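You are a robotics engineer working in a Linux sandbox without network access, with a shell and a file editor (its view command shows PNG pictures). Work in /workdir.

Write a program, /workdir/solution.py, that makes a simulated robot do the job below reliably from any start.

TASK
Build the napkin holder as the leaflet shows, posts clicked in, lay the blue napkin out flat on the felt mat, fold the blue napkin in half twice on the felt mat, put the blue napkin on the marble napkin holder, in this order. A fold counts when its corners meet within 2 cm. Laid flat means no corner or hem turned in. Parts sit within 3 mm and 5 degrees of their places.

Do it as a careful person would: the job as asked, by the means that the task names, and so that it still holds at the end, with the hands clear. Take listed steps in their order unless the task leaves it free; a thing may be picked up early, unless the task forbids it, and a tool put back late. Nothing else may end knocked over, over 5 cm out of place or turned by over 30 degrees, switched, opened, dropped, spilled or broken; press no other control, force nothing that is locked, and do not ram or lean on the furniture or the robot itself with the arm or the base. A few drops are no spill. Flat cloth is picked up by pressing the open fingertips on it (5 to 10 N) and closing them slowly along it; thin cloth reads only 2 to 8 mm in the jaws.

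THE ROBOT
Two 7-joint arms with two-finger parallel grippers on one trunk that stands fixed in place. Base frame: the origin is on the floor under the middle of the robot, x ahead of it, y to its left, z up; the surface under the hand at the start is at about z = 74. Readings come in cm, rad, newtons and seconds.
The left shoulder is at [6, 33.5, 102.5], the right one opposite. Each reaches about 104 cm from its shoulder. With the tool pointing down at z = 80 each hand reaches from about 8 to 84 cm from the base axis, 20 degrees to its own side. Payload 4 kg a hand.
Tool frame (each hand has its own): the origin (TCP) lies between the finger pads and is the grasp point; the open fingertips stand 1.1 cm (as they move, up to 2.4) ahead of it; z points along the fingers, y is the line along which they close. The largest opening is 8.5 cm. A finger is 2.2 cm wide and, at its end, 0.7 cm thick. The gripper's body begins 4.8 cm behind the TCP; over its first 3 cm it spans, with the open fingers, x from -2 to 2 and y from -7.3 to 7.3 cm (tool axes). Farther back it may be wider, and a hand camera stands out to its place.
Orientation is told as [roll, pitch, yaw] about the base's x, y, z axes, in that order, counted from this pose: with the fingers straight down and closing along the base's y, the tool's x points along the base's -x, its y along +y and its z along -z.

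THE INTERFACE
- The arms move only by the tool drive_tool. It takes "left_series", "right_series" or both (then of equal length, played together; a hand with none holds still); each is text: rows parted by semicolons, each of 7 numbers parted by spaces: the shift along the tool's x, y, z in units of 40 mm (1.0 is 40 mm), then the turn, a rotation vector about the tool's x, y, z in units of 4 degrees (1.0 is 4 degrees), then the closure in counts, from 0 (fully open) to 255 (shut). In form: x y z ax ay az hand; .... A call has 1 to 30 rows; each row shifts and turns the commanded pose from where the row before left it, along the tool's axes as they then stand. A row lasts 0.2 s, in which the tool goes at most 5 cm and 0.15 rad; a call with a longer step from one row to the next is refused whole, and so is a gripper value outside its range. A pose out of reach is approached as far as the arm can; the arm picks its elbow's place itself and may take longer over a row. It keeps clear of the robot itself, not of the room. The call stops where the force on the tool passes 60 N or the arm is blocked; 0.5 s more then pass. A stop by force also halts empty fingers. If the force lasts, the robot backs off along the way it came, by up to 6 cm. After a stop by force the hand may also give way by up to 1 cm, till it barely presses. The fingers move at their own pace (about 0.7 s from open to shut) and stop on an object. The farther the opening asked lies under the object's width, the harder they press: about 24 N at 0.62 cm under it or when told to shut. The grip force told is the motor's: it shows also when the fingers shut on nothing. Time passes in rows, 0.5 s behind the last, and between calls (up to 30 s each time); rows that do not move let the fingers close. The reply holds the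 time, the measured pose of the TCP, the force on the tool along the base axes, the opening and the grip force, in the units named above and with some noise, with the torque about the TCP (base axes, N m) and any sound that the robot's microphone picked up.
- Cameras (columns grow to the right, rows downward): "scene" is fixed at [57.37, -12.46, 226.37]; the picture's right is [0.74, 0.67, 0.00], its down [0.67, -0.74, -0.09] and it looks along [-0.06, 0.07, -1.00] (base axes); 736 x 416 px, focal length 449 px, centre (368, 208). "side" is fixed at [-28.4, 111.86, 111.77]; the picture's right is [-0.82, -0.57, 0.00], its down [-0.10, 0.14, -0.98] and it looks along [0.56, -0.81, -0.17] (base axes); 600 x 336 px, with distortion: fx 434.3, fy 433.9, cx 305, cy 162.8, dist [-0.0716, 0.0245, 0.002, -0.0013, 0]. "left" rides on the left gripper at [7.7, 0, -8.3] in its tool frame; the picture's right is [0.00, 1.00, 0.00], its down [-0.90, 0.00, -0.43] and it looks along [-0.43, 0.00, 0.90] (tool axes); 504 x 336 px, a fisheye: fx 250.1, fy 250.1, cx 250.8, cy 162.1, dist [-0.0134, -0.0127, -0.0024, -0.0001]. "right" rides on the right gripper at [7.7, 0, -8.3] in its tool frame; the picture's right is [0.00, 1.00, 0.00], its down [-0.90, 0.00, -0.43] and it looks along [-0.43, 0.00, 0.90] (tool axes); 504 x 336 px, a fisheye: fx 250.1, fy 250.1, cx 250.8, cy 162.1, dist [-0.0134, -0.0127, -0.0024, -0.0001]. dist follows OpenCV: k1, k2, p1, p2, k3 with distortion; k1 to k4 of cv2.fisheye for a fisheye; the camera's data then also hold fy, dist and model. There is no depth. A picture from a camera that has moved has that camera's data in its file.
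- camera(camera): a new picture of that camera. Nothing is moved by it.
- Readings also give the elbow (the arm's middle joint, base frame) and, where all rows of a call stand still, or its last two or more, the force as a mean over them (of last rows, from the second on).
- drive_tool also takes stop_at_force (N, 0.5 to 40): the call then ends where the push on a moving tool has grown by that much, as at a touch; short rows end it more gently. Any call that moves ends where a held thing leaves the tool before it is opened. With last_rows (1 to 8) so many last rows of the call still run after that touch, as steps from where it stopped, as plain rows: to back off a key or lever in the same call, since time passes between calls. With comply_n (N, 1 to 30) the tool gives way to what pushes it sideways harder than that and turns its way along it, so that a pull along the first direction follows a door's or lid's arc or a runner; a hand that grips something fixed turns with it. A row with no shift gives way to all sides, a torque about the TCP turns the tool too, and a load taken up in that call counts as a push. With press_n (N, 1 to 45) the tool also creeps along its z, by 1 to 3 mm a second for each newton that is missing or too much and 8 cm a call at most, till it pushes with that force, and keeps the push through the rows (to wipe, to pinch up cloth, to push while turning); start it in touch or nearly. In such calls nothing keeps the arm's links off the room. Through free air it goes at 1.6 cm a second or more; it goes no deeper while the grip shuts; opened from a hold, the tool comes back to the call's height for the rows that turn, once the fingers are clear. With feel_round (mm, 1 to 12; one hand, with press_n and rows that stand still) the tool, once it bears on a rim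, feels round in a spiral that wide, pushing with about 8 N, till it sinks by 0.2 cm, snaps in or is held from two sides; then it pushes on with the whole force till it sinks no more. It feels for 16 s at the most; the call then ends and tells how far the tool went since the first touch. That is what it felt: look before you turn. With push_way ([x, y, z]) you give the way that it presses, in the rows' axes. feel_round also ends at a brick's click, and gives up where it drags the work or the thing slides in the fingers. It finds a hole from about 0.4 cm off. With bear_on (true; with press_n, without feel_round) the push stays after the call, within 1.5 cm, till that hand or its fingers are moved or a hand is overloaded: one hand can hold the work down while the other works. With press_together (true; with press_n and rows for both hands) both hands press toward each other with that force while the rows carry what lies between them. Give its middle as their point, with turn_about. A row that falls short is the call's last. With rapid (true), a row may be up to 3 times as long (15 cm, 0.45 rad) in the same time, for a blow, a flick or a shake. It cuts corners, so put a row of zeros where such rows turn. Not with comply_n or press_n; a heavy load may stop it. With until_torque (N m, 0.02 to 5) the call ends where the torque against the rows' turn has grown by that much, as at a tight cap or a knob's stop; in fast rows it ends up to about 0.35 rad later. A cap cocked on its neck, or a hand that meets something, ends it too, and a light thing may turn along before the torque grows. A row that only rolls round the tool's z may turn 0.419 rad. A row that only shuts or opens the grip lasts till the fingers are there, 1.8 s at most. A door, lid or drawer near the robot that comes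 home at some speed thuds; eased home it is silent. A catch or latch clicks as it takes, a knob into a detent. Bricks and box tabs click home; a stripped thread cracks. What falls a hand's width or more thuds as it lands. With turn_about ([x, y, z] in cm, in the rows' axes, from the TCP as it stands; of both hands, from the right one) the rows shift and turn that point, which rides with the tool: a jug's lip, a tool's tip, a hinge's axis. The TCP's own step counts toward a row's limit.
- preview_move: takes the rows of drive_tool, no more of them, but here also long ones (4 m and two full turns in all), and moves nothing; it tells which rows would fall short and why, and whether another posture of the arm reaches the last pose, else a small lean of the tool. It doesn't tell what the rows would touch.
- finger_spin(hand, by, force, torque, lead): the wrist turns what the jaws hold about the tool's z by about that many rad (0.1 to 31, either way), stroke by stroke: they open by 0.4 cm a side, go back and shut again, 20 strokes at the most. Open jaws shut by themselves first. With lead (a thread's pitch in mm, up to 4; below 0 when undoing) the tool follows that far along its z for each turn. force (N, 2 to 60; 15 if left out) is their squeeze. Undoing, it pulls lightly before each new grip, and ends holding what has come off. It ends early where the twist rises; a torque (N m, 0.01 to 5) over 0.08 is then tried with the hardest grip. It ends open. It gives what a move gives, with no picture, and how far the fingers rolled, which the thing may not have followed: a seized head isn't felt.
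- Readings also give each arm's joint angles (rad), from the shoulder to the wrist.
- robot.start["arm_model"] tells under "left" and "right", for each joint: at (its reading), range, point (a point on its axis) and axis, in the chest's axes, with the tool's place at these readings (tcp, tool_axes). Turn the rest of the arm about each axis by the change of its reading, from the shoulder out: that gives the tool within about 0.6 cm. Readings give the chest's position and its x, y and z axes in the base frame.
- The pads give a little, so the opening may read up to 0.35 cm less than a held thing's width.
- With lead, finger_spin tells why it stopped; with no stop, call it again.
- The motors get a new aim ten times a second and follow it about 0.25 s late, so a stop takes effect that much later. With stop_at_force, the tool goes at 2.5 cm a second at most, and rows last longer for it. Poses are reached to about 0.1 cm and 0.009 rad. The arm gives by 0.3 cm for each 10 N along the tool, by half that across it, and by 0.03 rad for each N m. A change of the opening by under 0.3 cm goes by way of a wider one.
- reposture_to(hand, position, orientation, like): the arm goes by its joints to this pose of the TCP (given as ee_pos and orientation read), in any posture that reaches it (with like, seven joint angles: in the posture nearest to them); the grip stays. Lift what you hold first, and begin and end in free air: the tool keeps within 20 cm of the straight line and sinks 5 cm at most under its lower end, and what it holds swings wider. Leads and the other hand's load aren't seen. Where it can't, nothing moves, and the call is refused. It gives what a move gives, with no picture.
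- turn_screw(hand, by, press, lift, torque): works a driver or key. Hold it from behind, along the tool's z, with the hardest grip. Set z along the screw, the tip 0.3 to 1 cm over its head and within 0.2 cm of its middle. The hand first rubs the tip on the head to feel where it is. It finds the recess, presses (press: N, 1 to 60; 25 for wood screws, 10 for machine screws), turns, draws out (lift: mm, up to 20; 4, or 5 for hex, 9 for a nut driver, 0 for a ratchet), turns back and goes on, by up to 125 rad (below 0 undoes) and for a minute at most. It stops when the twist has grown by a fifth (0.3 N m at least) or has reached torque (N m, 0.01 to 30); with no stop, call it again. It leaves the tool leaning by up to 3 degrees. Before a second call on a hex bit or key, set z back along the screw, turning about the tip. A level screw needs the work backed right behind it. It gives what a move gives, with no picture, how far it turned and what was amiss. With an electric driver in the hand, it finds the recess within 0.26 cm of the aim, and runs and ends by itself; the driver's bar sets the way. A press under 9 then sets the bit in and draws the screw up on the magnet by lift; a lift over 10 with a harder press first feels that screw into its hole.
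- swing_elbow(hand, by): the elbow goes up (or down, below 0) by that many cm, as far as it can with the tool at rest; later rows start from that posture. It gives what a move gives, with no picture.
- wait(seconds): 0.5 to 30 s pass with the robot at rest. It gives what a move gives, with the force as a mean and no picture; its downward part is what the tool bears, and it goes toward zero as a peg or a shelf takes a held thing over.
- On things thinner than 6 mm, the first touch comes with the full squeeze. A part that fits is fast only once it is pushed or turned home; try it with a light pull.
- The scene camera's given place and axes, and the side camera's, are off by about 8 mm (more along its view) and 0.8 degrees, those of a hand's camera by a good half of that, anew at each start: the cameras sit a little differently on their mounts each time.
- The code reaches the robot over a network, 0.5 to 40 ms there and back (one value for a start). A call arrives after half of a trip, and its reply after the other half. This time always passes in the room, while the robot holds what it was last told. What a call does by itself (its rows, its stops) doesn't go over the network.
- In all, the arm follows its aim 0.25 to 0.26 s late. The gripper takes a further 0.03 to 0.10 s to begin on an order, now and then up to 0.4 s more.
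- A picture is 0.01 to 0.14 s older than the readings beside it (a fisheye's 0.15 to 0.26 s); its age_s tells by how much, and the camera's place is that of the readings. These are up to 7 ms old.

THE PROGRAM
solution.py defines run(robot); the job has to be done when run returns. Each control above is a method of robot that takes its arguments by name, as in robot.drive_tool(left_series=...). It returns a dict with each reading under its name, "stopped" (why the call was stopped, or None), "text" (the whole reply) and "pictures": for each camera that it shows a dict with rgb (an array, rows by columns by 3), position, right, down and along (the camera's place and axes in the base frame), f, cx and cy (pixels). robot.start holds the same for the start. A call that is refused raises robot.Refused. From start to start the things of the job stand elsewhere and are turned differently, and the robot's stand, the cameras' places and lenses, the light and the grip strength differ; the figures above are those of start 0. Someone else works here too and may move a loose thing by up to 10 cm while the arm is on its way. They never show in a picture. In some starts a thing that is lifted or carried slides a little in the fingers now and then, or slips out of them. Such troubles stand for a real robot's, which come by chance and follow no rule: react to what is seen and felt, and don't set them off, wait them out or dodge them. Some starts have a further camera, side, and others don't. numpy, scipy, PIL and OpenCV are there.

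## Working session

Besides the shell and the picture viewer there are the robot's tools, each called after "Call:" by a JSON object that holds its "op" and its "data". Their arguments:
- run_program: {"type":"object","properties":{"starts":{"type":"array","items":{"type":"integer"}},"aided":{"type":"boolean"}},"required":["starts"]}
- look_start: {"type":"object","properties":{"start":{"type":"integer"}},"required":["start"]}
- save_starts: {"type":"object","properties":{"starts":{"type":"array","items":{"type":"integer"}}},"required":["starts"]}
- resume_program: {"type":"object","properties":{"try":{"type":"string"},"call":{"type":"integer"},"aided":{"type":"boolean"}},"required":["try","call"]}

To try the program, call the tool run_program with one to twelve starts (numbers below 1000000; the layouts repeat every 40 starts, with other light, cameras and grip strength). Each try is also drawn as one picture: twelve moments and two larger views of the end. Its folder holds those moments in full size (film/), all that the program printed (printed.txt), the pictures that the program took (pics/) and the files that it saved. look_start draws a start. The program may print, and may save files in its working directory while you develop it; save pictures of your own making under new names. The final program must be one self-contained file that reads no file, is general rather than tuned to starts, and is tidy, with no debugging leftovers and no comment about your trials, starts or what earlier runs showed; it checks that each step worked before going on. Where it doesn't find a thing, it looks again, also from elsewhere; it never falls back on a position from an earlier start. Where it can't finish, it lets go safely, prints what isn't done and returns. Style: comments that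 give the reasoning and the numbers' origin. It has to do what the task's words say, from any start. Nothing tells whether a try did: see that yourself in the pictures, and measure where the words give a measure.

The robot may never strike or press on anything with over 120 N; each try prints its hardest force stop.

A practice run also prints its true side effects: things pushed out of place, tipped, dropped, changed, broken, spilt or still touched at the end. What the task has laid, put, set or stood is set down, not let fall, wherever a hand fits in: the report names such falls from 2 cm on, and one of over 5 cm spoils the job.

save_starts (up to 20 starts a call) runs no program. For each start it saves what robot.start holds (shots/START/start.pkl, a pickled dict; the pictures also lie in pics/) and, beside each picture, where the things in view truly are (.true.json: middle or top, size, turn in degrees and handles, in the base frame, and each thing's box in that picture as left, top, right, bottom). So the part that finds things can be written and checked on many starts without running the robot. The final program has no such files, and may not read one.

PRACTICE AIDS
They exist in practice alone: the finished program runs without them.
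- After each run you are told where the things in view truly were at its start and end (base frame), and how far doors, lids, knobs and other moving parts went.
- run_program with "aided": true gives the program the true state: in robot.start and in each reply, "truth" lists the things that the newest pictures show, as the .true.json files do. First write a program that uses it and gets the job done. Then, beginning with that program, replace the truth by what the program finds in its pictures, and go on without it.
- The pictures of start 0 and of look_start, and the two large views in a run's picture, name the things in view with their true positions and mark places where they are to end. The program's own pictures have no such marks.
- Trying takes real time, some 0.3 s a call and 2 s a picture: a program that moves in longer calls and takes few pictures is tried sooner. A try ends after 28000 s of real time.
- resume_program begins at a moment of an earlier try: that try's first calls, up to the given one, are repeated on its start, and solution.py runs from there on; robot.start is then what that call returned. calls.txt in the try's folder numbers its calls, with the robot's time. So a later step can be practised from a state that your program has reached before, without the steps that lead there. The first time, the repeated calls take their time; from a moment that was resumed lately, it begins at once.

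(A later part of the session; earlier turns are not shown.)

```bash
cd /workdir; cat src/60_spread.py
```

```text
# ---------------------------------------------------------------------------------------------
# Handling the napkin
# ---------------------------------------------------------------------------------------------

PINCH = 3.6  # opening from which flat cloth buckles up into a ridge that the jaws can hold
# A corner is pinched so that this ridge runs along one hem and out through the other, where it is free
# to rise. The middle between the fingers keeps so far from these hems that both stand wholly on cloth.
FROM_HEM, FROM_SIDE = 2.9, 1.5
# The knuckles, the finger links and the camera's housing, in the tool's axes.
HAND_HULL = np.array([(x, y * side, z) for side in (-1, 1)
                      for x, y, z in ((-2, 7.3, -4.8), (2, 7.3, -4.8), (0, 4.5, -1), (10.5, 2.5, -7))])
Pinch = namedtuple("Pinch", "cost xy axes side")
# Where a corner is to go, the heading of the cloth from it there, and the side (1 is left) of the
# corner's middle line on which the hem lies that is to be held.
Goal = namedtuple("Goal", "xy runs hem")


class Cloth:
    """What the hands can do with cloth."""

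    def __init__(self, bench):
        self.bench, self.arms, self.mat = bench, bench.arms, bench.mat
        self.side = {}  # for each hand that is shut on cloth: its camera's side, counted from the way the cloth runs

    def holds(self, hand):
        """Cloth reads 0.8 mm or more, empty jaws under 0.3 mm."""
        return hand in self.side and 0.045 < self.arms.opening(hand) < 1.6

    def holds_firmly(self, hand):
        """A ridge that reaches well up between the pads reads 1.5 mm or more."""
        return self.holds(hand) and self.arms.opening(hand) > 0.145

    def overview(self, hand, xy, z=116):
        """The napkin's outline, looked for from elsewhere too if it isn't seen whole at the given place."""
        bench, mat = self.bench, self.mat
        bench.rise(hand, 88)
        self.arms.straighten(hand, SWIVEL[hand], 0.6)
        for place in (xy, mat.place(2, 25 if hand == "left" else -5), mat.place(8, 5)):
            views = [bench.look_at(hand, at(place, MAT_Z), z, mat.yaw, 20 * DEG, 0)]
            outline = find_napkin(views, mat.place(2, 3), (32, 54), MAT_Z + 0.2)
            if outline and len(outline.cut):
                views.append(bench.look_at(hand, at((place + outline.cut.mean(0)) / 2, MAT_Z), z, mat.yaw, 20 * DEG))
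                outline = find_napkin(views, mat.place(2, 3), (32, 54), MAT_Z + 0.2)
            if outline and outline.share > 0.08:
                note('OUTLINE', outline.share, mat.local(outline.box.middle), outline.size, outline.box.yaw / DEG, outline.dent, [round(c.angle / DEG) for c in outline.corners], napkin())  # DEV
                return outline
        raise Failed("the napkin was not found")

    def cramped(self, position, axes):
        """How deep the hand would reach into the space of the holder's rails and posts."""
        points = position + HAND_HULL @ axes.T
        depth = np.c_[SOCKET_OFF + 1.6 - np.abs(self.bench.holder.local(points)), RAIL_SEATED_Z + 2 - points[:, 2]]
        return max(0.0, depth.min(1).max())

    def pinch_pose(self, hand, corner, goal, deeper=0.0):
        """Where and how to pinch a corner.

        Where the arm's range or the holder forbid the best pose, the ridge runs along the other hem or askew.
        """
        turning = wrap(goal.runs - heading(corner.inward)) - outward(hand, goal.xy) + outward(hand, corner.xy)
        narrowing = (FROM_HEM + PINCH / 2) / math.tan(np.clip(corner.angle, 60 * DEG, 90 * DEG))
        options = []
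        for hem, half, askew in itertools.product((1, -1), (0, math.pi), (0, 20 * DEG, -20 * DEG)):
            along = heading(corner.inward) + hem * corner.angle / 2
            xy = Frame(corner.xy, along).place(FROM_SIDE + narrowing + deeper + abs(askew), -hem * (FROM_HEM + deeper))
            side = along + half + askew
            pose = tips(at(xy, MAT_Z), level(hand, at(xy, MAT_Z), side))
            wound = wrap(side - outward(hand, xy))
            cost = (self.bench.trouble(hand, *pose) + 5 * self.cramped(*pose) + 3 * abs(askew) + 0.05 * half
                    + 1.5 * (hem != goal.hem) + 4 * max(0, max(abs(wound), abs(wound + turning)) - 140 * DEG)
                    + 5 * (not self.is_level_under(xy, side)))
            options.append(Pinch(cost, xy, pose[1], hem * 45 * DEG + half + askew))
        return min(options, key=lambda option: option.cost)

    def is_level_under(self, xy, side):
        """Whether both fingers stand on one level there: a finger jams on the mat's edge."""
        spots = [Frame(xy, side).place(a, b) for a in (-0.9, 0.9) for b in (-2.3, 2.3)]
        return len({self.bench.floor(spot) for spot in spots}) == 1

    def close_look(self, hand, corner, goal):
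        """The same corner seen from close by, or None if the napkin is no longer there."""
        floor = self.bench.floor(corner.xy)
        side = heading(self.pinch_pose(hand, corner, goal).axes[:, 0])
        self.bench.rise(hand, 86)
        view = self.bench.look_at(hand, at(corner.xy + corner.inward, floor), 88, side, 10 * DEG, 0)
        outline = find_napkin([view], corner.xy, 10, floor + 0.25)
        if outline is None:
            return None
        near = [other for other in outline.corners if norm(other.xy - corner.xy) < 2.5]
        if near:
            return min(near, key=lambda other: norm(other.xy - corner.xy))
        return corner if outline.covers(corner.xy + corner.inward * 2)[0] else None

    def land(self, spots, opening, force):
        """Bring the fingertips down on {hand: (xy, axes)} till each feels a force."""
        floors = {hand: self.bench.floor(xy) for hand, (xy, _) in spots.items()}
        for hand in spots:
            self.bench.rise(hand, floors[hand] + 6)
        for height, speed in ((6.0, 20), (1.6, 10)):
            self.arms.move({hand: (at(xy, floors[hand] + height) - tip_ahead(opening) * axes[:, 2], axes, grip_for(opening))
                            for hand, (xy, axes) in spots.items()}, speed=speed)
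        for hand in spots:
            self.arms.shift(hand, -UP * 2.8, speed=3, stop_at_force=force)

    def pinch(self, spots, force=8, drift=np.zeros(3)):
        """Press the open fingertips on the cloth at {hand: (xy, axes)} and close them slowly.

        The hand moves by `drift` as they close, so that one finger can stay where it is.
        """
        arms = self.arms
        self.land(spots, PINCH, 3)
        steps = np.r_[0, 0, np.linspace(0, 1, 9), 1]  # smaller steps would go by way of wider openings
        arms.play({hand: [(arms.aim[hand][0] + drift * k, arms.aim[hand][1], grip_for(PINCH * (1 - k))) for k in steps]
                   for hand in spots}, press_n=force)
        arms.move({hand: (arms.position(hand) + UP * 0.3, None) for hand in spots}, rest=2)
        note('PINCHED', {hand[0]: arms.opening(hand) for hand in spots})  # DEV

    def unpinch(self, hands, slide=0.0):
        """Undo pinches: bear on the cloth and open, so that the outer finger spreads the ridge toward the hem.

        The inner finger stays where it is, or follows by `slide` and draws the cloth behind it straight.
        """
        arms, paths = self.arms, {}
        for hand in hands:
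            arms.shift(hand, -UP * 2.0, speed=3, stop_at_force=2)
        for hand in hands:
            position, axes = arms.aim[hand]
            closing = at(unit(axes[:2, 1]), 0)
            out = closing * np.clip(-2 * closing[:2] @ way(self.runs(hand)), -1, 1)
            paths[hand] = [(position + out * (2.1 + slide) * k, axes, grip_for(4.2 * k)) for k in np.r_[0, np.linspace(0, 1, 10), 1]]
            del self.side[hand]
        arms.play(paths, lambda: True, press_n=4)
        self.lift_off(hands)

    def take_corners(self, corners, goals):
        """Pinch {hand: corner}, again and deeper where the jaws get no firm hold. True if all hold cloth."""
        for deeper in (0.0, 0.4, 1.0):
            loose, spots = [hand for hand in corners if not self.holds_firmly(hand)], {}
            if deeper:
                self.unpinch(loose)
            for hand in loose:
                corner = self.close_look(hand, corners[hand], goals[hand])
                note('CORNER', hand, corner and (corner.xy.round(1).tolist(), round(heading(corner.inward) / DEG), round(corner.angle / DEG)), corner and corner_off(corner.xy))  # DEV
                if corner is None:
                    return False
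                cost, xy, axes, self.side[hand] = self.pinch_pose(hand, corner, goals[hand], deeper)
                note('POSE', cost, round(self.side[hand] / DEG), goals[hand].hem)  # DEV
                spots[hand] = (xy, axes)
                self.arms.go(hand, *tips(at(xy, 84), axes, grip_for(PINCH)))
            self.pinch(spots)
            if all(map(self.holds_firmly, corners)):
                break
        return all(map(self.holds, corners))

    def fingertips(self, hand):
        position, axes = self.arms.pose(hand)
        return position + 2.45 * axes[:, 2]

    def runs(self, hand):
        """The heading in which the cloth runs from the hand that holds it."""
        axes = self.arms.aim[hand][1]
        upright = turn(unit(np.cross(axes[:, 2], -UP)) * math.acos(np.clip(-axes[2, 2], -1, 1))) @ axes
        return heading(upright[:, 0]) - self.side[hand]

    def span(self):
        return norm((self.fingertips("left") - self.fingertips("right"))[:2])

    def follow(self, goals, speed, rest=0):
        """Move through goals with cloth in the hands; False if it is lost."""
        def held():
            return all(map(self.holds, goals[0]))

        return held() and self.arms.move(goals, speed=speed, rest=rest, still_held=held) and held()

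    def carry(self, ways, speed=15, rest=0, lean=easy):
        """The same for [{hand: (place of the fingertips, heading of the cloth from them)}]."""
        return self.follow([{hand: tips(position, lean(hand, position, runs + self.side[hand]))
                             for hand, (position, runs) in goal.items()} for goal in ways], speed, rest)

    def let_go(self):
        """Put down what the hands hold, open them and lift them off."""
        arms, mat = self.arms, self.mat
        hanging = [hand for hand in HANDS if self.holds(hand) and self.fingertips(hand)[2] > MAT_Z + 3]
        if len(hanging) == 1:
            hand, other = hanging[0], HANDS[hanging[0] == "left"]
            self.release([other])
            self.bench.park(other)
            self.draw_out(hand)
        elif hanging:
            middle = (self.fingertips("left") + self.fingertips("right")) / 2
            back = mat.place(*np.clip(mat.local(middle), (-5, 0), (5, 20))) - middle[:2]
            arms.move([{hand: (arms.aim[hand][0] + at(back, down), None) for hand in HANDS}
                       for down in (0, MAT_Z + 3 - middle[2])], speed=12)
        self.release(HANDS)

    def draw_out(self, hand):
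        """Let the napkin hang from one hand and draw it down toward that hand's side.

        The left hand has room for 14 cm of drag. The napkin hangs up to 48 cm.
        """
        mat, runs = self.mat, self.mat.yaw - SIDE[hand] * math.pi / 2
        ahead = max(-6.0, 50 - mat.middle[0])
        if hand == "left":
            up, down = ((12, 49.5), (-15, 52.5)), ((-2, 47), (14, 35), (45, 3.5), (49, 1.5))
        else:
            up, down = ((5, 51), (30, 51)), ((22, 45), (-13, 6), (-15, 1.5))
        now = self.fingertips(hand)
        clear = 126 if self.mat.local(now)[1] < -20 else 98  # over the holder, it must first hang clear of the rails
        up, down = ([at(mat.place(ahead, left), MAT_Z + height) for left, height in part] for part in (up, down))
        return (self.carry([{hand: (position, runs)} for position in [at(now, max(now[2], clear))] + up], speed=20, rest=3)
                and self.carry([{hand: (position, runs)} for position in down]))

    def release(self, hands):
        """Open the hands that are shut and lift them off."""
        arms = self.arms
        hands = [hand for hand in hands if self.side.pop(hand, None) is not None]
        if hands:
            arms.move({hand: (None, None, grip_for(PINCH)) for hand in hands}, rest=1)
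            self.lift_off(hands)

    def lift_off(self, hands):
        self.arms.move({hand: (self.bench.above(hand, self.arms.aim[hand][0][2] + 7), None) for hand in hands}, speed=12)


# ---------------------------------------------------------------------------------------------
# Laying the napkin out
# ---------------------------------------------------------------------------------------------

class Track(Frame):
    """A way along which both hands draw the napkin down, from `first` to `last`."""

    def __init__(self, middle, yaw, first, last):
        super().__init__(middle, yaw)
        self.first, self.last = first, last

    def goal(self, hand, ahead=0.0, span=EDGE, runs=135 * DEG):
        """Where a hand is on this way, with the cloth running off at the angle `runs` from it."""
        side = SIDE[hand] * (1 if self.ahead[0] > 0 else -1)
        return Goal(self.place(ahead, side * span / 2), self.yaw - side * runs, side)


class Spreader(Cloth):
    """Hanging cloth sorts itself: its lowest tip is a true corner, and that trails when the cloth is
    drawn down over the table. So any grip gives one corner, the two grips together give its neighbour,
    and two neighbours open the whole napkin."""

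    def __init__(self, bench):
        super().__init__(bench)
        mat = self.mat
        # The held hem ends 4.7 cm beyond `last`, and upright hands reach to x = 74.5. On the way back, the
        # napkin starts clear of the leaflet; hung by a diagonal, it keeps left of the leaflet and the holder.
        self.forward = Track(mat.middle, mat.yaw, -24, min(13.6, 74.5 - mat.middle[0]))
        self.backward = Track(mat.middle, mat.yaw + math.pi, -18.5, 15.0)
        self.diagonal = Track(mat.place(0, 13), mat.yaw + math.pi, -20, 13)

    def spread(self):
        """Work on the napkin till it lies flat on the mat; returns its outline."""
        bench, mat = self.bench, self.mat
        bench.park("right")
        outline, held_at, smoothed, stuck = self.overview("left", mat.place(0, 15)), [], 0, 0
        for _ in range(14):
            if self.is_flat(outline):
                return outline
            hem = None
            try:
                if smoothed < 2 and self.nearly_flat(outline):
                    smoothed += 1
                    self.smooth(outline)
                else:
                    hem, smoothed = self.best_hem(outline, held_at) if stuck < 2 else None, 0
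                    held_at = self.lay_by_hem(*hem) if hem else self.unravel(outline)
                    note('DONE', bool(held_at), self.bench.robot.n, self.arms.state['clock'])  # DEV
            except bench.robot.Refused:
                held_at = []
            self.let_go()
            bench.park("right")
            outline = self.overview("left", mat.place(-4, 2))
            stuck = stuck + 1 if hem and outline.share < 0.7 else 0
        raise Failed("the napkin does not lie flat")

    def is_flat(self, outline):
        """A corner turned in is blunt and shortens a diagonal; a hem turned in shortens or dents a side."""
        ends = outline.ends
        side, diagonal = (np.linalg.norm(ends - np.roll(ends, k, axis=0), axis=1).min() for k in (1, 2))
        on_mat = np.all(np.abs(self.mat.local(outline.rim)) < MAT_HALF)
        sharp = all(any(norm(corner.xy - end) < 1 and 74 * DEG < corner.angle < 104 * DEG for corner in outline.corners)
                    for end in ends)
        note('FLAT?', outline.share, side, diagonal, outline.dent, on_mat, sharp)  # DEV
        return (on_mat and sharp and outline.share > 0.945 and outline.dent < 1.2
                and side > EDGE - 1.5 and diagonal > EDGE * math.sqrt(2) - 2.6)

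    def nearly_flat(self, outline):
        """Whether each corner lies open and within a short slide of its place."""
        for signs in itertools.product((-1, 1), repeat=2):
            end = outline.end(*signs)
            if norm(self.mat.local(end) - np.array(signs) * EDGE / 2) > 6.5 or not any(
                    norm(corner.xy - end) < 1.5 and 62 * DEG < corner.angle < 110 * DEG for corner in outline.corners):
                return False
        return outline.share > 0.86

    def smooth(self, outline):
        """Slide the corners out to those of a true square with shut fingertips, which draws out the slack."""
        arms, mat = self.arms, self.mat
        off = mat.local(outline.box.middle)
        middle = np.clip(off, -1.0, 1.0)
        first = -1 if off[0] > 0 else 1  # pull the napkin toward the mat's middle rather than push it
        for ahead in (first, -first):
            if ahead != first:
                self.bench.park("right")
                outline = self.overview("left", mat.place(-4, 0))
                if self.is_flat(outline):
                    return
            spots, slides = {}, {}
            for hand in HANDS:
                signs = np.array([ahead, SIDE[hand]])
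                end = outline.end(*signs)
                xy = end + unit(outline.cells[np.linalg.norm(outline.cells - end, axis=1) < 5].mean(0) - end) * 2.2
                slides[hand] = at(mat.place(*(middle + signs * EDGE / 2)) - end, 0)
                spots[hand] = (xy, easy(hand, at(xy + slides[hand][:2] / 2, MAT_Z), mat.yaw + 60 * DEG))
            note('SMOOTH', ahead, *slides.values())  # DEV
            self.bench.rise("right", 92)
            arms.move({hand: tips(at(xy, 88), axes, 255) for hand, (xy, axes) in spots.items()})
            self.land(spots, 0.0, 2)
            arms.move({hand: (arms.aim[hand][0] + slides[hand], None) for hand in HANDS}, speed=4, press_n=3)
            self.lift_off(HANDS)

    def best_hem(self, outline, held_at):
        """Two corners that look like the ends of one hem, by hand, and the track to lay them down on.

        Those last held are the least likely to lie open. The same face stays up on either track, so
        that the pinched corners don't roll over.
        """
        options = []
        for a, b in itertools.permutations(filter(self.can_pinch, outline.corners), 2):
            moving = left_of(unit(b.xy - a.xy))  # from the cloth across the hem; seen this way, a lies on the left
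            if 27 < norm(b.xy - a.xy) < 39.5 and np.mean((outline.cells - a.xy) @ moving > 2) < 0.06:
                onward = abs(wrap(heading(moving) - self.mat.yaw)) < 112 * DEG
                track, corners = (self.forward, dict(zip(HANDS, (a, b)))) if onward else (self.backward, dict(zip(HANDS, (b, a))))
                pinches = {hand: self.pinch_pose(hand, corner, track.goal(hand)) for hand, corner in corners.items()}
                cost = (abs(norm(b.xy - a.xy) - EDGE + 1) / 4 + 0.4 * abs(wrap(heading(moving) - track.yaw))
                        + 0.5 * crowding({hand: tips(at(pinch.xy, MAT_Z), pinch.axes) for hand, pinch in pinches.items()}))
                for hand, corner in corners.items():
                    cost += (abs(corner.angle - 90 * DEG) / (20 * DEG) + 0.4 * pinches[hand].cost
                             + 0.6 * any(norm(corner.xy - xy) < 8 for xy in held_at))
                options.append((cost, corners, track))
        note('HEMS', [(round(o[0], 1), round(o[2].yaw / DEG), [self.mat.local(c.xy).round().tolist() for c in o[1].values()]) for o in options])  # DEV
        options = [option for option in options if option[0] < 9]
        return min(options, key=lambda option: option[0])[1:] if options and outline.share > 0.46 else None

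    def can_pinch(self, corner):
        """Whether there is level table under this corner, away from the holder."""
        spot = corner.xy + corner.inward * 3.3
        ahead, left = self.mat.local(spot)
        return (-19.5 < ahead < 24 and -20 < left < 48.5
                and any(self.is_level_under(spot, heading(corner.inward) + hem * corner.angle / 2) for hem in (1, -1)))

    def unravel(self, outline):
        """From any heap to a napkin laid down by two neighbouring corners. Returns where they lie, or []."""
        mat, bench = self.mat, self.bench
        goal = Goal(mat.place(0, 15), mat.yaw - math.pi / 2, 1)

        def merit(corner):
            """The farther out a tip lies, the likelier it is a true corner."""
            pinch = self.pinch_pose("left", corner, goal)
            poses = {"left": tips(at(pinch.xy, MAT_Z), pinch.axes), "right": self.arms.aim["right"]}
            return norm(corner.xy - outline.middle) - pinch.cost - 3 * crowding(poses)

        ends = [corner for corner in outline.corners if self.can_pinch(corner) and corner.angle < 115 * DEG]
        corner = max(ends, key=merit, default=Corner(outline.middle + mat.left * 3, -mat.left, math.pi))
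        for tries_left in (2, 1, 0):
            if not (self.take_corners({"left": corner}, {"left": goal}) and self.draw_out("left")):
                return []
            outline = self.overview("right", mat.place(-5, 8), 108)
            held = self.fingertips("left")[:2]
            corner = outline.tip(unit(outline.middle - held))
            span = norm(corner.xy - held) - FROM_HEM
            note('SINGLE', span, corner.angle / DEG, corner_off(corner.xy), corner_off(held))  # DEV
            if self.can_pinch(corner) and (span > 34.5 and 60 * DEG < corner.angle < 110 * DEG or not tries_left):
                break
            self.release(["left"])
            bench.park("right")
        else:
            return []
        if not self.take_corners({"right": corner}, {"right": self.forward.goal("right")}):
            return []
        # The farthest that a corner of a square can hang below a chord that starts at its neighbour.
        hang = min(EDGE ** 2 / (self.span() + 3), EDGE - 2)
        if not (self.hang_up(self.diagonal, self.span() - 1, hang, 90 * DEG) and self.draw_down(self.diagonal, hang, 90 * DEG)):
            return []
        self.release(["left"])
        corner = self.overview("left", mat.place(0, 18), 108).tip(mat.ahead)
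        length = norm(corner.xy - self.fingertips("right")[:2])
        note('APEX', length, corner.angle / DEG, corner_off(corner.xy), corner_off(self.fingertips("right")))  # DEV
        # Two layers may lie there; set well inside the hems, the fingers take the upper one alone.
        if 24 < length < EDGE + 2 and self.take_corners({"left": corner}, {"left": self.forward.goal("left")}):
            return self.lay_out(self.forward)
        return []

    def both(self, track, ahead, height, span, runs):
        goals = {hand: track.goal(hand, ahead, span, runs) for hand in HANDS}
        return {hand: (at(goal.xy, MAT_Z + height), goal.runs) for hand, goal in goals.items()}

    def hang_up(self, track, span, hang, runs):
        """Lift the napkin between both hands till it hangs free over the start of a track."""
        now = {hand: self.fingertips(hand)[:2] for hand in HANDS}
        middle = (now["left"] + now["right"]) / 2
        turned = wrap(heading(now["left"] - now["right"]) - heading(track.goal("left").xy - track.goal("right").xy))
        slack = min(self.span() - 2, span)
        ways = [{hand: (at(now[hand] + unit(middle - now[hand]), MAT_Z + 10), self.runs(hand)) for hand in HANDS}]
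        # It swings round over the middle of the mat, away from the leaflet and the rails.
        over = self.mat.place(*np.clip(self.mat.local(middle), (-6, 2), (2, 20)))
        for place, k, height in (((middle + over) / 2, 0.7, 0.6), (over, 0.35, 0.9), (over, 0.0, 1.05)):
            swung = self.both(Track(place, track.yaw, 0, 0), 0, hang * height, slack, runs)
            ways.append({hand: (at(place, 0) + turn(UP * turned * k) @ (position - at(place, 0)), cloth + turned * k)
                         for hand, (position, cloth) in swung.items()})
        return self.carry(ways) and self.carry([self.both(track, track.first, hang + 2.5, span, runs)], speed=12, rest=3)

    def draw_down(self, track, hang, runs, low=0.7):
        """Lay the hanging napkin along a track, a little flatter than 45 degrees so that its end trails."""
        span, travel = self.span(), min(track.last - track.first, hang + 8)
        steps = ((0, 1), (0.28, 0.75), (0.53, 0.5), (0.75, 0.25), (0.95, 0))
        ways = [self.both(track, track.first + travel * k, hang * height + max(0.7, low * (1 - height)), span, runs)
                for k, height in steps]
        return self.carry(ways + [self.both(track, track.last, low, span, runs)], speed=12)

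    def lay_by_hem(self, corners, track):
        self.bench.rise("left", 90)
        return self.lay_out(track) if self.take_corners(corners, {hand: track.goal(hand) for hand in HANDS}) else []

    def lay_out(self, track):
        """Hang the napkin up by the hem between the hands, stretch that and lay it down. Returns where they let go."""
        arms, hang, runs = self.arms, EDGE - FROM_HEM - PINCH / 2, 135 * DEG
        longest = EDGE - 2 * FROM_SIDE + 1.5
        if not self.hang_up(track, min(self.span() - 1, longest - 4), hang, runs):
            return []
        # A hem pulls with 1.5 N when it is straight, and a firm pinch holds 4 N.
        apart = at(unit((self.fingertips("left") - self.fingertips("right"))[:2]), 0) * (longest - self.span()) / 2
        arms.move({hand: (arms.aim[hand][0] + apart * SIDE[hand], None) for hand in HANDS}, speed=0.7, stop_at_force=1.5)
        note('LAY', round(track.yaw / DEG), self.span(), arms.force("left"), arms.force("right"), arms.opening("left"), arms.opening("right"))  # DEV
        arms.move({hand: (arms.aim[hand][0] - unit(apart) * 0.2 * SIDE[hand], None) for hand in HANDS})
        # The strip beyond the pinches hangs down. It stays off the felt, and meets it on a short way back.
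        if not (self.draw_down(track, hang, runs, 2.0)
                and self.carry([self.both(track, track.last - 1.3, 0.6, self.span() - 0.2, runs)], speed=6, lean=level)):
            return []
        held_at = [self.fingertips(hand)[:2] for hand in HANDS]
        note('LAID', self.bench.robot.n, gaps_now(1))  # DEV
        self.unpinch(HANDS, 1.6)
        return held_at
```

```bash
cd /workdir; cat src/40_work.py src/37_outline.py; cat dev/spy.py dev/m2.py dev/m5.py dev/m8.py
```

```text
# ---------------------------------------------------------------------------------------------
# Looking
# ---------------------------------------------------------------------------------------------

SIDE = {"left": 1, "right": -1}
PARKED = {"left": np.array([38.0, 44.0, 106.0]), "right": np.array([30.0, -34.0, 104.0])}
SWIVEL = {"left": 0.0, "right": 0.25}  # the third joint with the elbow up; the right one keeps off the wall
SIGHT = unit([-0.27, 0.0, 0.96])  # in the tool's axes: the middle of what the fingers leave free


class Bench:
    """The arms and their cameras, and what is known of the table."""

    def __init__(self, robot):
        self.robot, self.arms = robot, Arms(robot)
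        self.mount = {hand: np.zeros(6) for hand in HANDS}
        self.balance = {hand: np.ones(3) for hand in HANDS}
        self.mat = self.holder = None

    def look(self, hand):
        """A picture with the arm at rest; it is up to 0.26 s old and the arm as much behind its aim."""
        self.arms.wait(0.5)
        note('LOOK', sys._getframe(1).f_code.co_name.replace('look_at', sys._getframe(2).f_code.co_name), self.robot.n + 1)  # DEV
        picture = self.robot.camera(camera=hand)["pictures"][hand]
        return View(picture, self.arms.pose(hand), self.arms.opening(hand), self.mount[hand], self.balance[hand])

    def trouble(self, hand, position, axes):
        """The arm's strain, plus how far its wrist would come into the strip before the wall."""
        wrist = position - HAND_LENGTH * axes[:, 2]
        limit = self.mat.middle[1] - 46 if self.mat else -40
        return strain(hand, position, axes) + 3 * max(0, limit - wrist[1])

    def look_at(self, hand, point, z, side, lean=0.0, grip=None):
        """Look at a point with the TCP at the height z, leaning more where the arm's range asks for it."""
        poses = []
        for away, extra in itertools.product((0, 15, 30), (0, 10, -10, 20, -20, 30)):
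            axes = tilt(tool(side, lean + extra * DEG), way(outward(hand, point)), away * DEG)
            camera, sight = axes @ CAMERA_IN_TOOL, axes @ SIGHT
            poses.append((at(point - camera - sight * (point[2] - z - camera[2]) / sight[2], z), axes))
        self.arms.go(hand, *min(poses, key=lambda pose: self.trouble(hand, *pose)), grip)
        return self.look(hand)

    def above(self, hand, z):
        """The place over the hand at a height, drawn toward the shoulder where the arm is too short for it."""
        position, axes = self.arms.aim[hand]
        short = max(0.0, arm_shape(hand, at(position, z), axes)[0] - 71)
        return at(position[:2] - way(outward(hand, position)) * short * 1.2, z)

    def rise(self, hand, z):
        if self.arms.aim[hand][0][2] < z - 0.1:
            self.arms.go(hand, self.above(hand, z), speed=15)

    def park(self, hand):
        """Take a hand out of the way. Moves near the shoulder let the elbow wander, so it is set up again."""
        self.rise(hand, 92)
        self.arms.straighten(hand, SWIVEL[hand], 0.5)
        self.arms.go(hand, PARKED[hand], tool(0), 0)

    def get_ready(self):
        """Bring both arms into the elbow-up posture that the moves are planned for."""
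        arms = self.arms
        homes = {"left": np.array([45.0, 24.0, 106.0]), "right": np.array([45.0, -14.0, 106.0])}
        arms.move({hand: (home, turn(UP * (outward(hand, home) - outward(hand, arms.position(hand))))
                          @ arms.pose(hand)[1], 0) for hand, home in homes.items()})
        arms.move({hand: (home, tool(0, 20 * DEG)) for hand, home in homes.items()})
        for hand in HANDS:
            arms.straighten(hand, SWIVEL[hand])
        self.park("left")

    def survey(self):
        """Find the mat, true the right camera on it, and find the mat again and the marble base."""
        for x, y, z in ((54, -5, 114), (60, -15, 112), (48, 5, 112), (54, -5, 100)):
            view = self.look_at("right", at((x, y), MAT_Z), z, 0, 10 * DEG)
            self.mat = find_mat(view.rebalanced(felt_balance([view], (x, y))))
            if self.mat:
                break
        else:
            raise Failed("the felt mat was not found")
        self.true_camera("right")
        view = self.look_at("right", at(self.mat.place(3, 0), MAT_Z), 117, self.mat.yaw, 20 * DEG)
        self.mat = find_mat(view) or self.mat
        note('MAT', self.mat.middle, self.mat.yaw / DEG, truth('felt mat', 'top'))  # DEV
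        self.find_base()

    def true_camera(self, hand):
        for shift in ((0, 0), (-5, 4), (-5, -4)):
            middle = at(self.mat.place(*shift), MAT_Z)
            views = [self.look_at(hand, middle, z, -SIDE[hand] * side * DEG, lean * DEG)
                     for side, z, lean in ((-60, 96, 0), (0, 86, 20), (70, 86, 0), (140, 92, 10))]
            self.balance[hand] = felt_balance(views, middle)
            self.mount[hand], misfit = calibrate([view.rebalanced(self.balance[hand]) for view in views], middle)
            note('CAL', hand, self.mount[hand][:3], self.mount[hand][3:] / DEG, misfit * 100)  # DEV
            self.robot.keep[hand] = (self.mount[hand], self.balance[hand])  # DEV
            if misfit < 0.04:
                return

    def find_base(self):
        """Look for the marble base where it was last seen, then beside the mat.

        Once the rails are on, they hide the sockets and show the place themselves.
        """
        places = [self.holder.middle] if self.holder else []
        places += [self.mat.place(0, -33), self.mat.place(-8, -40), self.mat.place(6, -25), self.mat.place(0, 0)]
        self.rise("right", 92)
        for place in places:
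            view = self.look_at("right", at(place, MARBLE_Z), 104, 0, 10 * DEG, 0)
            holder = find_railed_holder(view, place) or find_holder(view)
            if holder:
                self.holder = holder
                note('HOLDER', holder.middle, holder.yaw / DEG, truth('marble napkin holder', 'top'))  # DEV
                return
        raise Failed("the marble base was not found")

    def floor(self, xy):
        """The height of what a thing at this place lies on."""
        if np.all(np.abs(self.holder.local(xy)) < MARBLE_HALF):
            return MARBLE_Z
        return MAT_Z if np.all(np.abs(self.mat.local(xy)) < MAT_HALF) else TABLE_Z


# ---------------------------------------------------------------------------------------------
# Finding the napkin
# ---------------------------------------------------------------------------------------------

EDGE = 36.6  # the napkin's edge, measured lying flat
Corner = namedtuple("Corner", "xy inward angle")


class Outline:
    """The napkin's outline as seen from straight above."""

    def __init__(self, grid, mask, unseen):
        self.grid, self.mask = grid, mask
        self.cells = grid.place(np.argwhere(mask))
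        self.middle = self.cells.mean(0)
        self.share = len(self.cells) * grid.step ** 2 / EDGE ** 2  # of the flat napkin's area
        rim = max(cv2.findContours(mask.astype(np.uint8), cv2.RETR_EXTERNAL, cv2.CHAIN_APPROX_NONE)[0], key=len)
        rim = ndimage.gaussian_filter1d(grid.place(rim[:, 0, ::-1]), 1.5, axis=0, mode="wrap")
        run = np.r_[0, np.cumsum(np.linalg.norm(np.diff(rim, axis=0), axis=1))]
        self.rim = np.stack([np.interp(np.arange(0, run[-1], 0.1), run, rim[:, k]) for k in (0, 1)], axis=1)
        self.cut = self.rim[grid.sample(ndimage.binary_dilation(unseen, iterations=3), self.rim) > 0.5]

    def covers(self, xy):
        return self.grid.sample(self.mask, np.atleast_2d(xy)) > 0.5

    @cached_property
    def corners(self):
        """Where the rim turns outward sharply, judged over 4 cm to either side."""
        before, after = (np.roll(self.rim, k, axis=0) - self.rim for k in (40, -40))
        before, after = (v / np.maximum(np.linalg.norm(v, axis=1, keepdims=True), 1e-9) for v in (before, after))
        angle = np.arccos(np.clip((before * after).sum(1), -1, 1))
        inward = before + after
        inward /= np.maximum(np.linalg.norm(inward, axis=1, keepdims=True), 1e-9)
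        angle[~self.covers(self.rim + inward * 1.2)] = math.pi
        sharpest = (angle == ndimage.minimum_filter1d(angle, 61, mode="wrap")) & (angle < 135 * DEG)
        return [Corner(self.rim[k], inward[k], angle[k]) for k in np.flatnonzero(sharpest)]

    @cached_property
    def box(self):
        """The smallest rectangle round the outline, turned less than 45 degrees from the base's axes."""
        middle, _, degrees = cv2.minAreaRect(self.rim.astype(np.float32))
        return Frame(middle, wrap(degrees * DEG, math.pi / 2))

    @cached_property
    def size(self):
        return np.ptp(self.box.local(self.rim), axis=0)

    def end(self, ahead, left):
        """The point of the rim that reaches farthest into one corner of that rectangle."""
        return self.rim[np.argmax(self.box.local(self.rim) @ (ahead, left))]

    @cached_property
    def ends(self):
        return np.array([self.end(*signs) for signs in ((1, 1), (-1, 1), (-1, -1), (1, -1))])

    def nearest(self, xy):
        return self.rim[np.argmin(np.linalg.norm(self.rim - xy, axis=1))]

    @cached_property
    def dent(self):
        """How far the rim strays from straight lines between its four ends."""
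        inside = [(self.rim - a) @ left_of(unit(b - a)) for a, b in zip(self.ends, np.roll(self.ends, -1, axis=0))]
        return float(np.abs(np.min(inside, axis=0)).max())

    def tip(self, direction):
        """The corner that stands out farthest in a direction."""
        end = self.rim[np.argmax(self.rim @ direction)]
        near = [corner for corner in self.corners if norm(corner.xy - end) < 3]
        if near:
            return min(near, key=lambda corner: norm(corner.xy - end))
        return Corner(end, unit(self.cells[np.linalg.norm(self.cells - end, axis=1) < 5].mean(0) - end), 150 * DEG)


def find_napkin(views, near, half, z):
    """The outline of the largest blue patch on the level z, or None."""
    grid = Grid(near, half, 0.15 if np.max(half) > 15 else 0.08)
    flats = [view.flatten(view.blue, grid, z) for view in views]
    least = np.min([np.where(known, flat, 9) for flat, known in flats], axis=0)
    blue = grid.blur(np.where(least > 8, 0, np.clip(least, 0, 1)), 0.12) > 0.5
    labels, count = ndimage.label(ndimage.binary_opening(blue, iterations=1))
    if count == 0:
        return None
    mask = ndimage.binary_fill_holes(labels == 1 + np.argmax(np.bincount(labels.ravel())[1:]))
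    return Outline(grid, mask, least > 8) if mask.sum() * grid.step ** 2 > 6 else None


# ---- development only ----
import time, pickle, json, sys
real_run=run; LIMIT=1e9
class TimeUp(BaseException): pass
class Spy:
    def __init__(s, robot):
        s.r=robot; s.start=robot.start; s.Refused=robot.Refused; s.f=open('log.txt','w'); s.n=0; s.pics=[]; s.keep={}; s.truth=robot.start.get('truth'); s.t0=time.time(); s.state=robot.start
        global SPY; SPY=s
    def note(s,*a):
        s.f.write('## '+' '.join(str(np.round(x,2).tolist()) if isinstance(x,np.ndarray) else ('%.2f'%x if isinstance(x,float) else str(x)) for x in a)+'\n'); s.f.flush()
    def __getattr__(s, name):
        fn=getattr(s.r,name)
        def call(**kw):
            t=time.time(); s.n+=1
            try: r=fn(**kw)
            except s.Refused as e:
                s.note('REFUSED',name,e); raise
            if 'truth' in r: s.truth=r['truth']
            if name=='camera':
                p=dict(r['pictures'][kw['camera']]); p.pop('rgb')
                s.pics.append(dict(n=s.n,cam=kw['camera'],pic=p,state={k:v for k,v in s.state.items() if k not in('pictures','text','truth','arm_model')},truth=r.get('truth'),keep=dict(s.keep),rgb=cv2.imencode('.png',r['pictures'][kw['camera']]['rgb'])[1]))
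                nap=[t for t in r.get('truth',[]) if t['name']=='blue napkin']
                s.f.write('%d pic#%d %s %s\n'%(s.n,len(s.pics)-1,kw['camera'],(nap[0]['own_corners'],nap[0]['lies_open']) if nap else ''))
            elif 'clock' in r:
                s.state=r
                hs=[h for h in HANDS if h+'_series' in kw or kw.get('hand')==h] or HANDS
                o={k:v for k,v in kw.items() if 'series' not in k and k not in('hand','position','orientation','like')}
                extra=[l for l in r['text'].split('\n') if not l.startswith(('clock','left_','right_','chest','left joints','right joints'))]
                s.f.write('%d %.1f (%.0f) %s %s'%(s.n,r['clock'],time.time()-s.t0,name[:5],o or ''))
                for h in hs:
                    q=r[h+'_joint angles']
                    s.f.write(' | %s %s %s F%s o%.2f/%.0f e%.0f,%.0f q%.1f,%.1f,%.1f,%.1f'%(h[0].upper(),r[h+'_ee_pos'],np.round(np.degrees(r[h+'_orientation']),1).tolist(),r[h+'_ft_force'],r[h+'_opening'],r[h+'_grasp_force'],r[h+'_elbow'][1],r[h+'_elbow'][2],q[2],q[4],q[5],q[6]))
                s.f.write(' '+' / '.join(extra).replace('the force on the tool changed by as much as was asked','FORCE').split('; the commanded')[0][:170]+'\n')
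            s.f.flush()
            if r.get('clock',0)>LIMIT: raise TimeUp()
            return r
        return call
    def things(s,name): return [t for t in s.truth if t['name']==name]
    def done(s):
        pickle.dump(s.pics,open('pics.pkl','wb'))
def note(*a): SPY.note(*a)
def run(robot):
    s=Spy(robot)
    try: main(s)
    except TimeUp: s.note('TIMEUP'); print('time up')
    except Exception:
        import traceback; s.note(traceback.format_exc()); print(traceback.format_exc()[-600:])
    finally: s.done()

def truth(name,key='centre',near=None):
    T=[t[key] for t in (SPY.truth or []) if t['name']==name]
    if near is not None and T: T=min(T,key=lambda c:norm(np.array(c[:2])-near[:2]))
    return 'T%s'%T

def napkin():
    T=[t for t in (SPY.truth or []) if t['name']=='blue napkin']
    return 'T%s %s'%(np.round(T[0]['own_corners'],1).tolist(),T[0]['lies_open']) if T else 'T-'

def _nap():
    T=[t for t in (SPY.truth or []) if t['name']=='blue napkin']
    return np.array(T[0]['own_corners']) if T else None
def corner_off(xy):
    C=_nap()
    return 'T-' if C is None else 'off%s'%np.sort(np.linalg.norm(C[:,:2]-xy[:2],axis=1))[:2].round(1).tolist()
def fold_gaps():
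    C=_nap()
    if C is None: return 'T-'
    return 'gaps%s'%sorted(round(norm(a-b),1) for a,b in itertools.combinations(C,2))
DETAIL=0
def gaps_now(pics=0):
    if not DETAIL: return ''
    if pics:
        for h in HANDS: SPY.camera(camera=h)
    SPY.camera(camera='scene')
    return napkin()+' '+fold_gaps()

LIMIT=950; DETAIL=1
def main(robot): real_run(robot); note('END',robot.n)

DETAIL=1
def main(robot):
    b=restore(robot); f=Folder(b); f.side['right']=0.0
    o=find_napkin([b.look('left')],b.mat.middle,30,MAT_Z+0.3); note('START',gaps_now()); f.is_folded(o,(HALF,EDGE))
    o=f.second_fold(o); note('AT',robot.n)
    note('END',f.put_on_holder(o))

def main(robot):
    b=restore(robot); B=Builder(b); B.release(92); B.clear_posts(); note('CLEARED',robot.n)
    for side in (-1,1):
        for _ in range(3):
            if B.set_rail(side) and B.rail_shows(side): break
            B.clear_posts()
    b.find_base(); note('END',truth('brass rail'))
```

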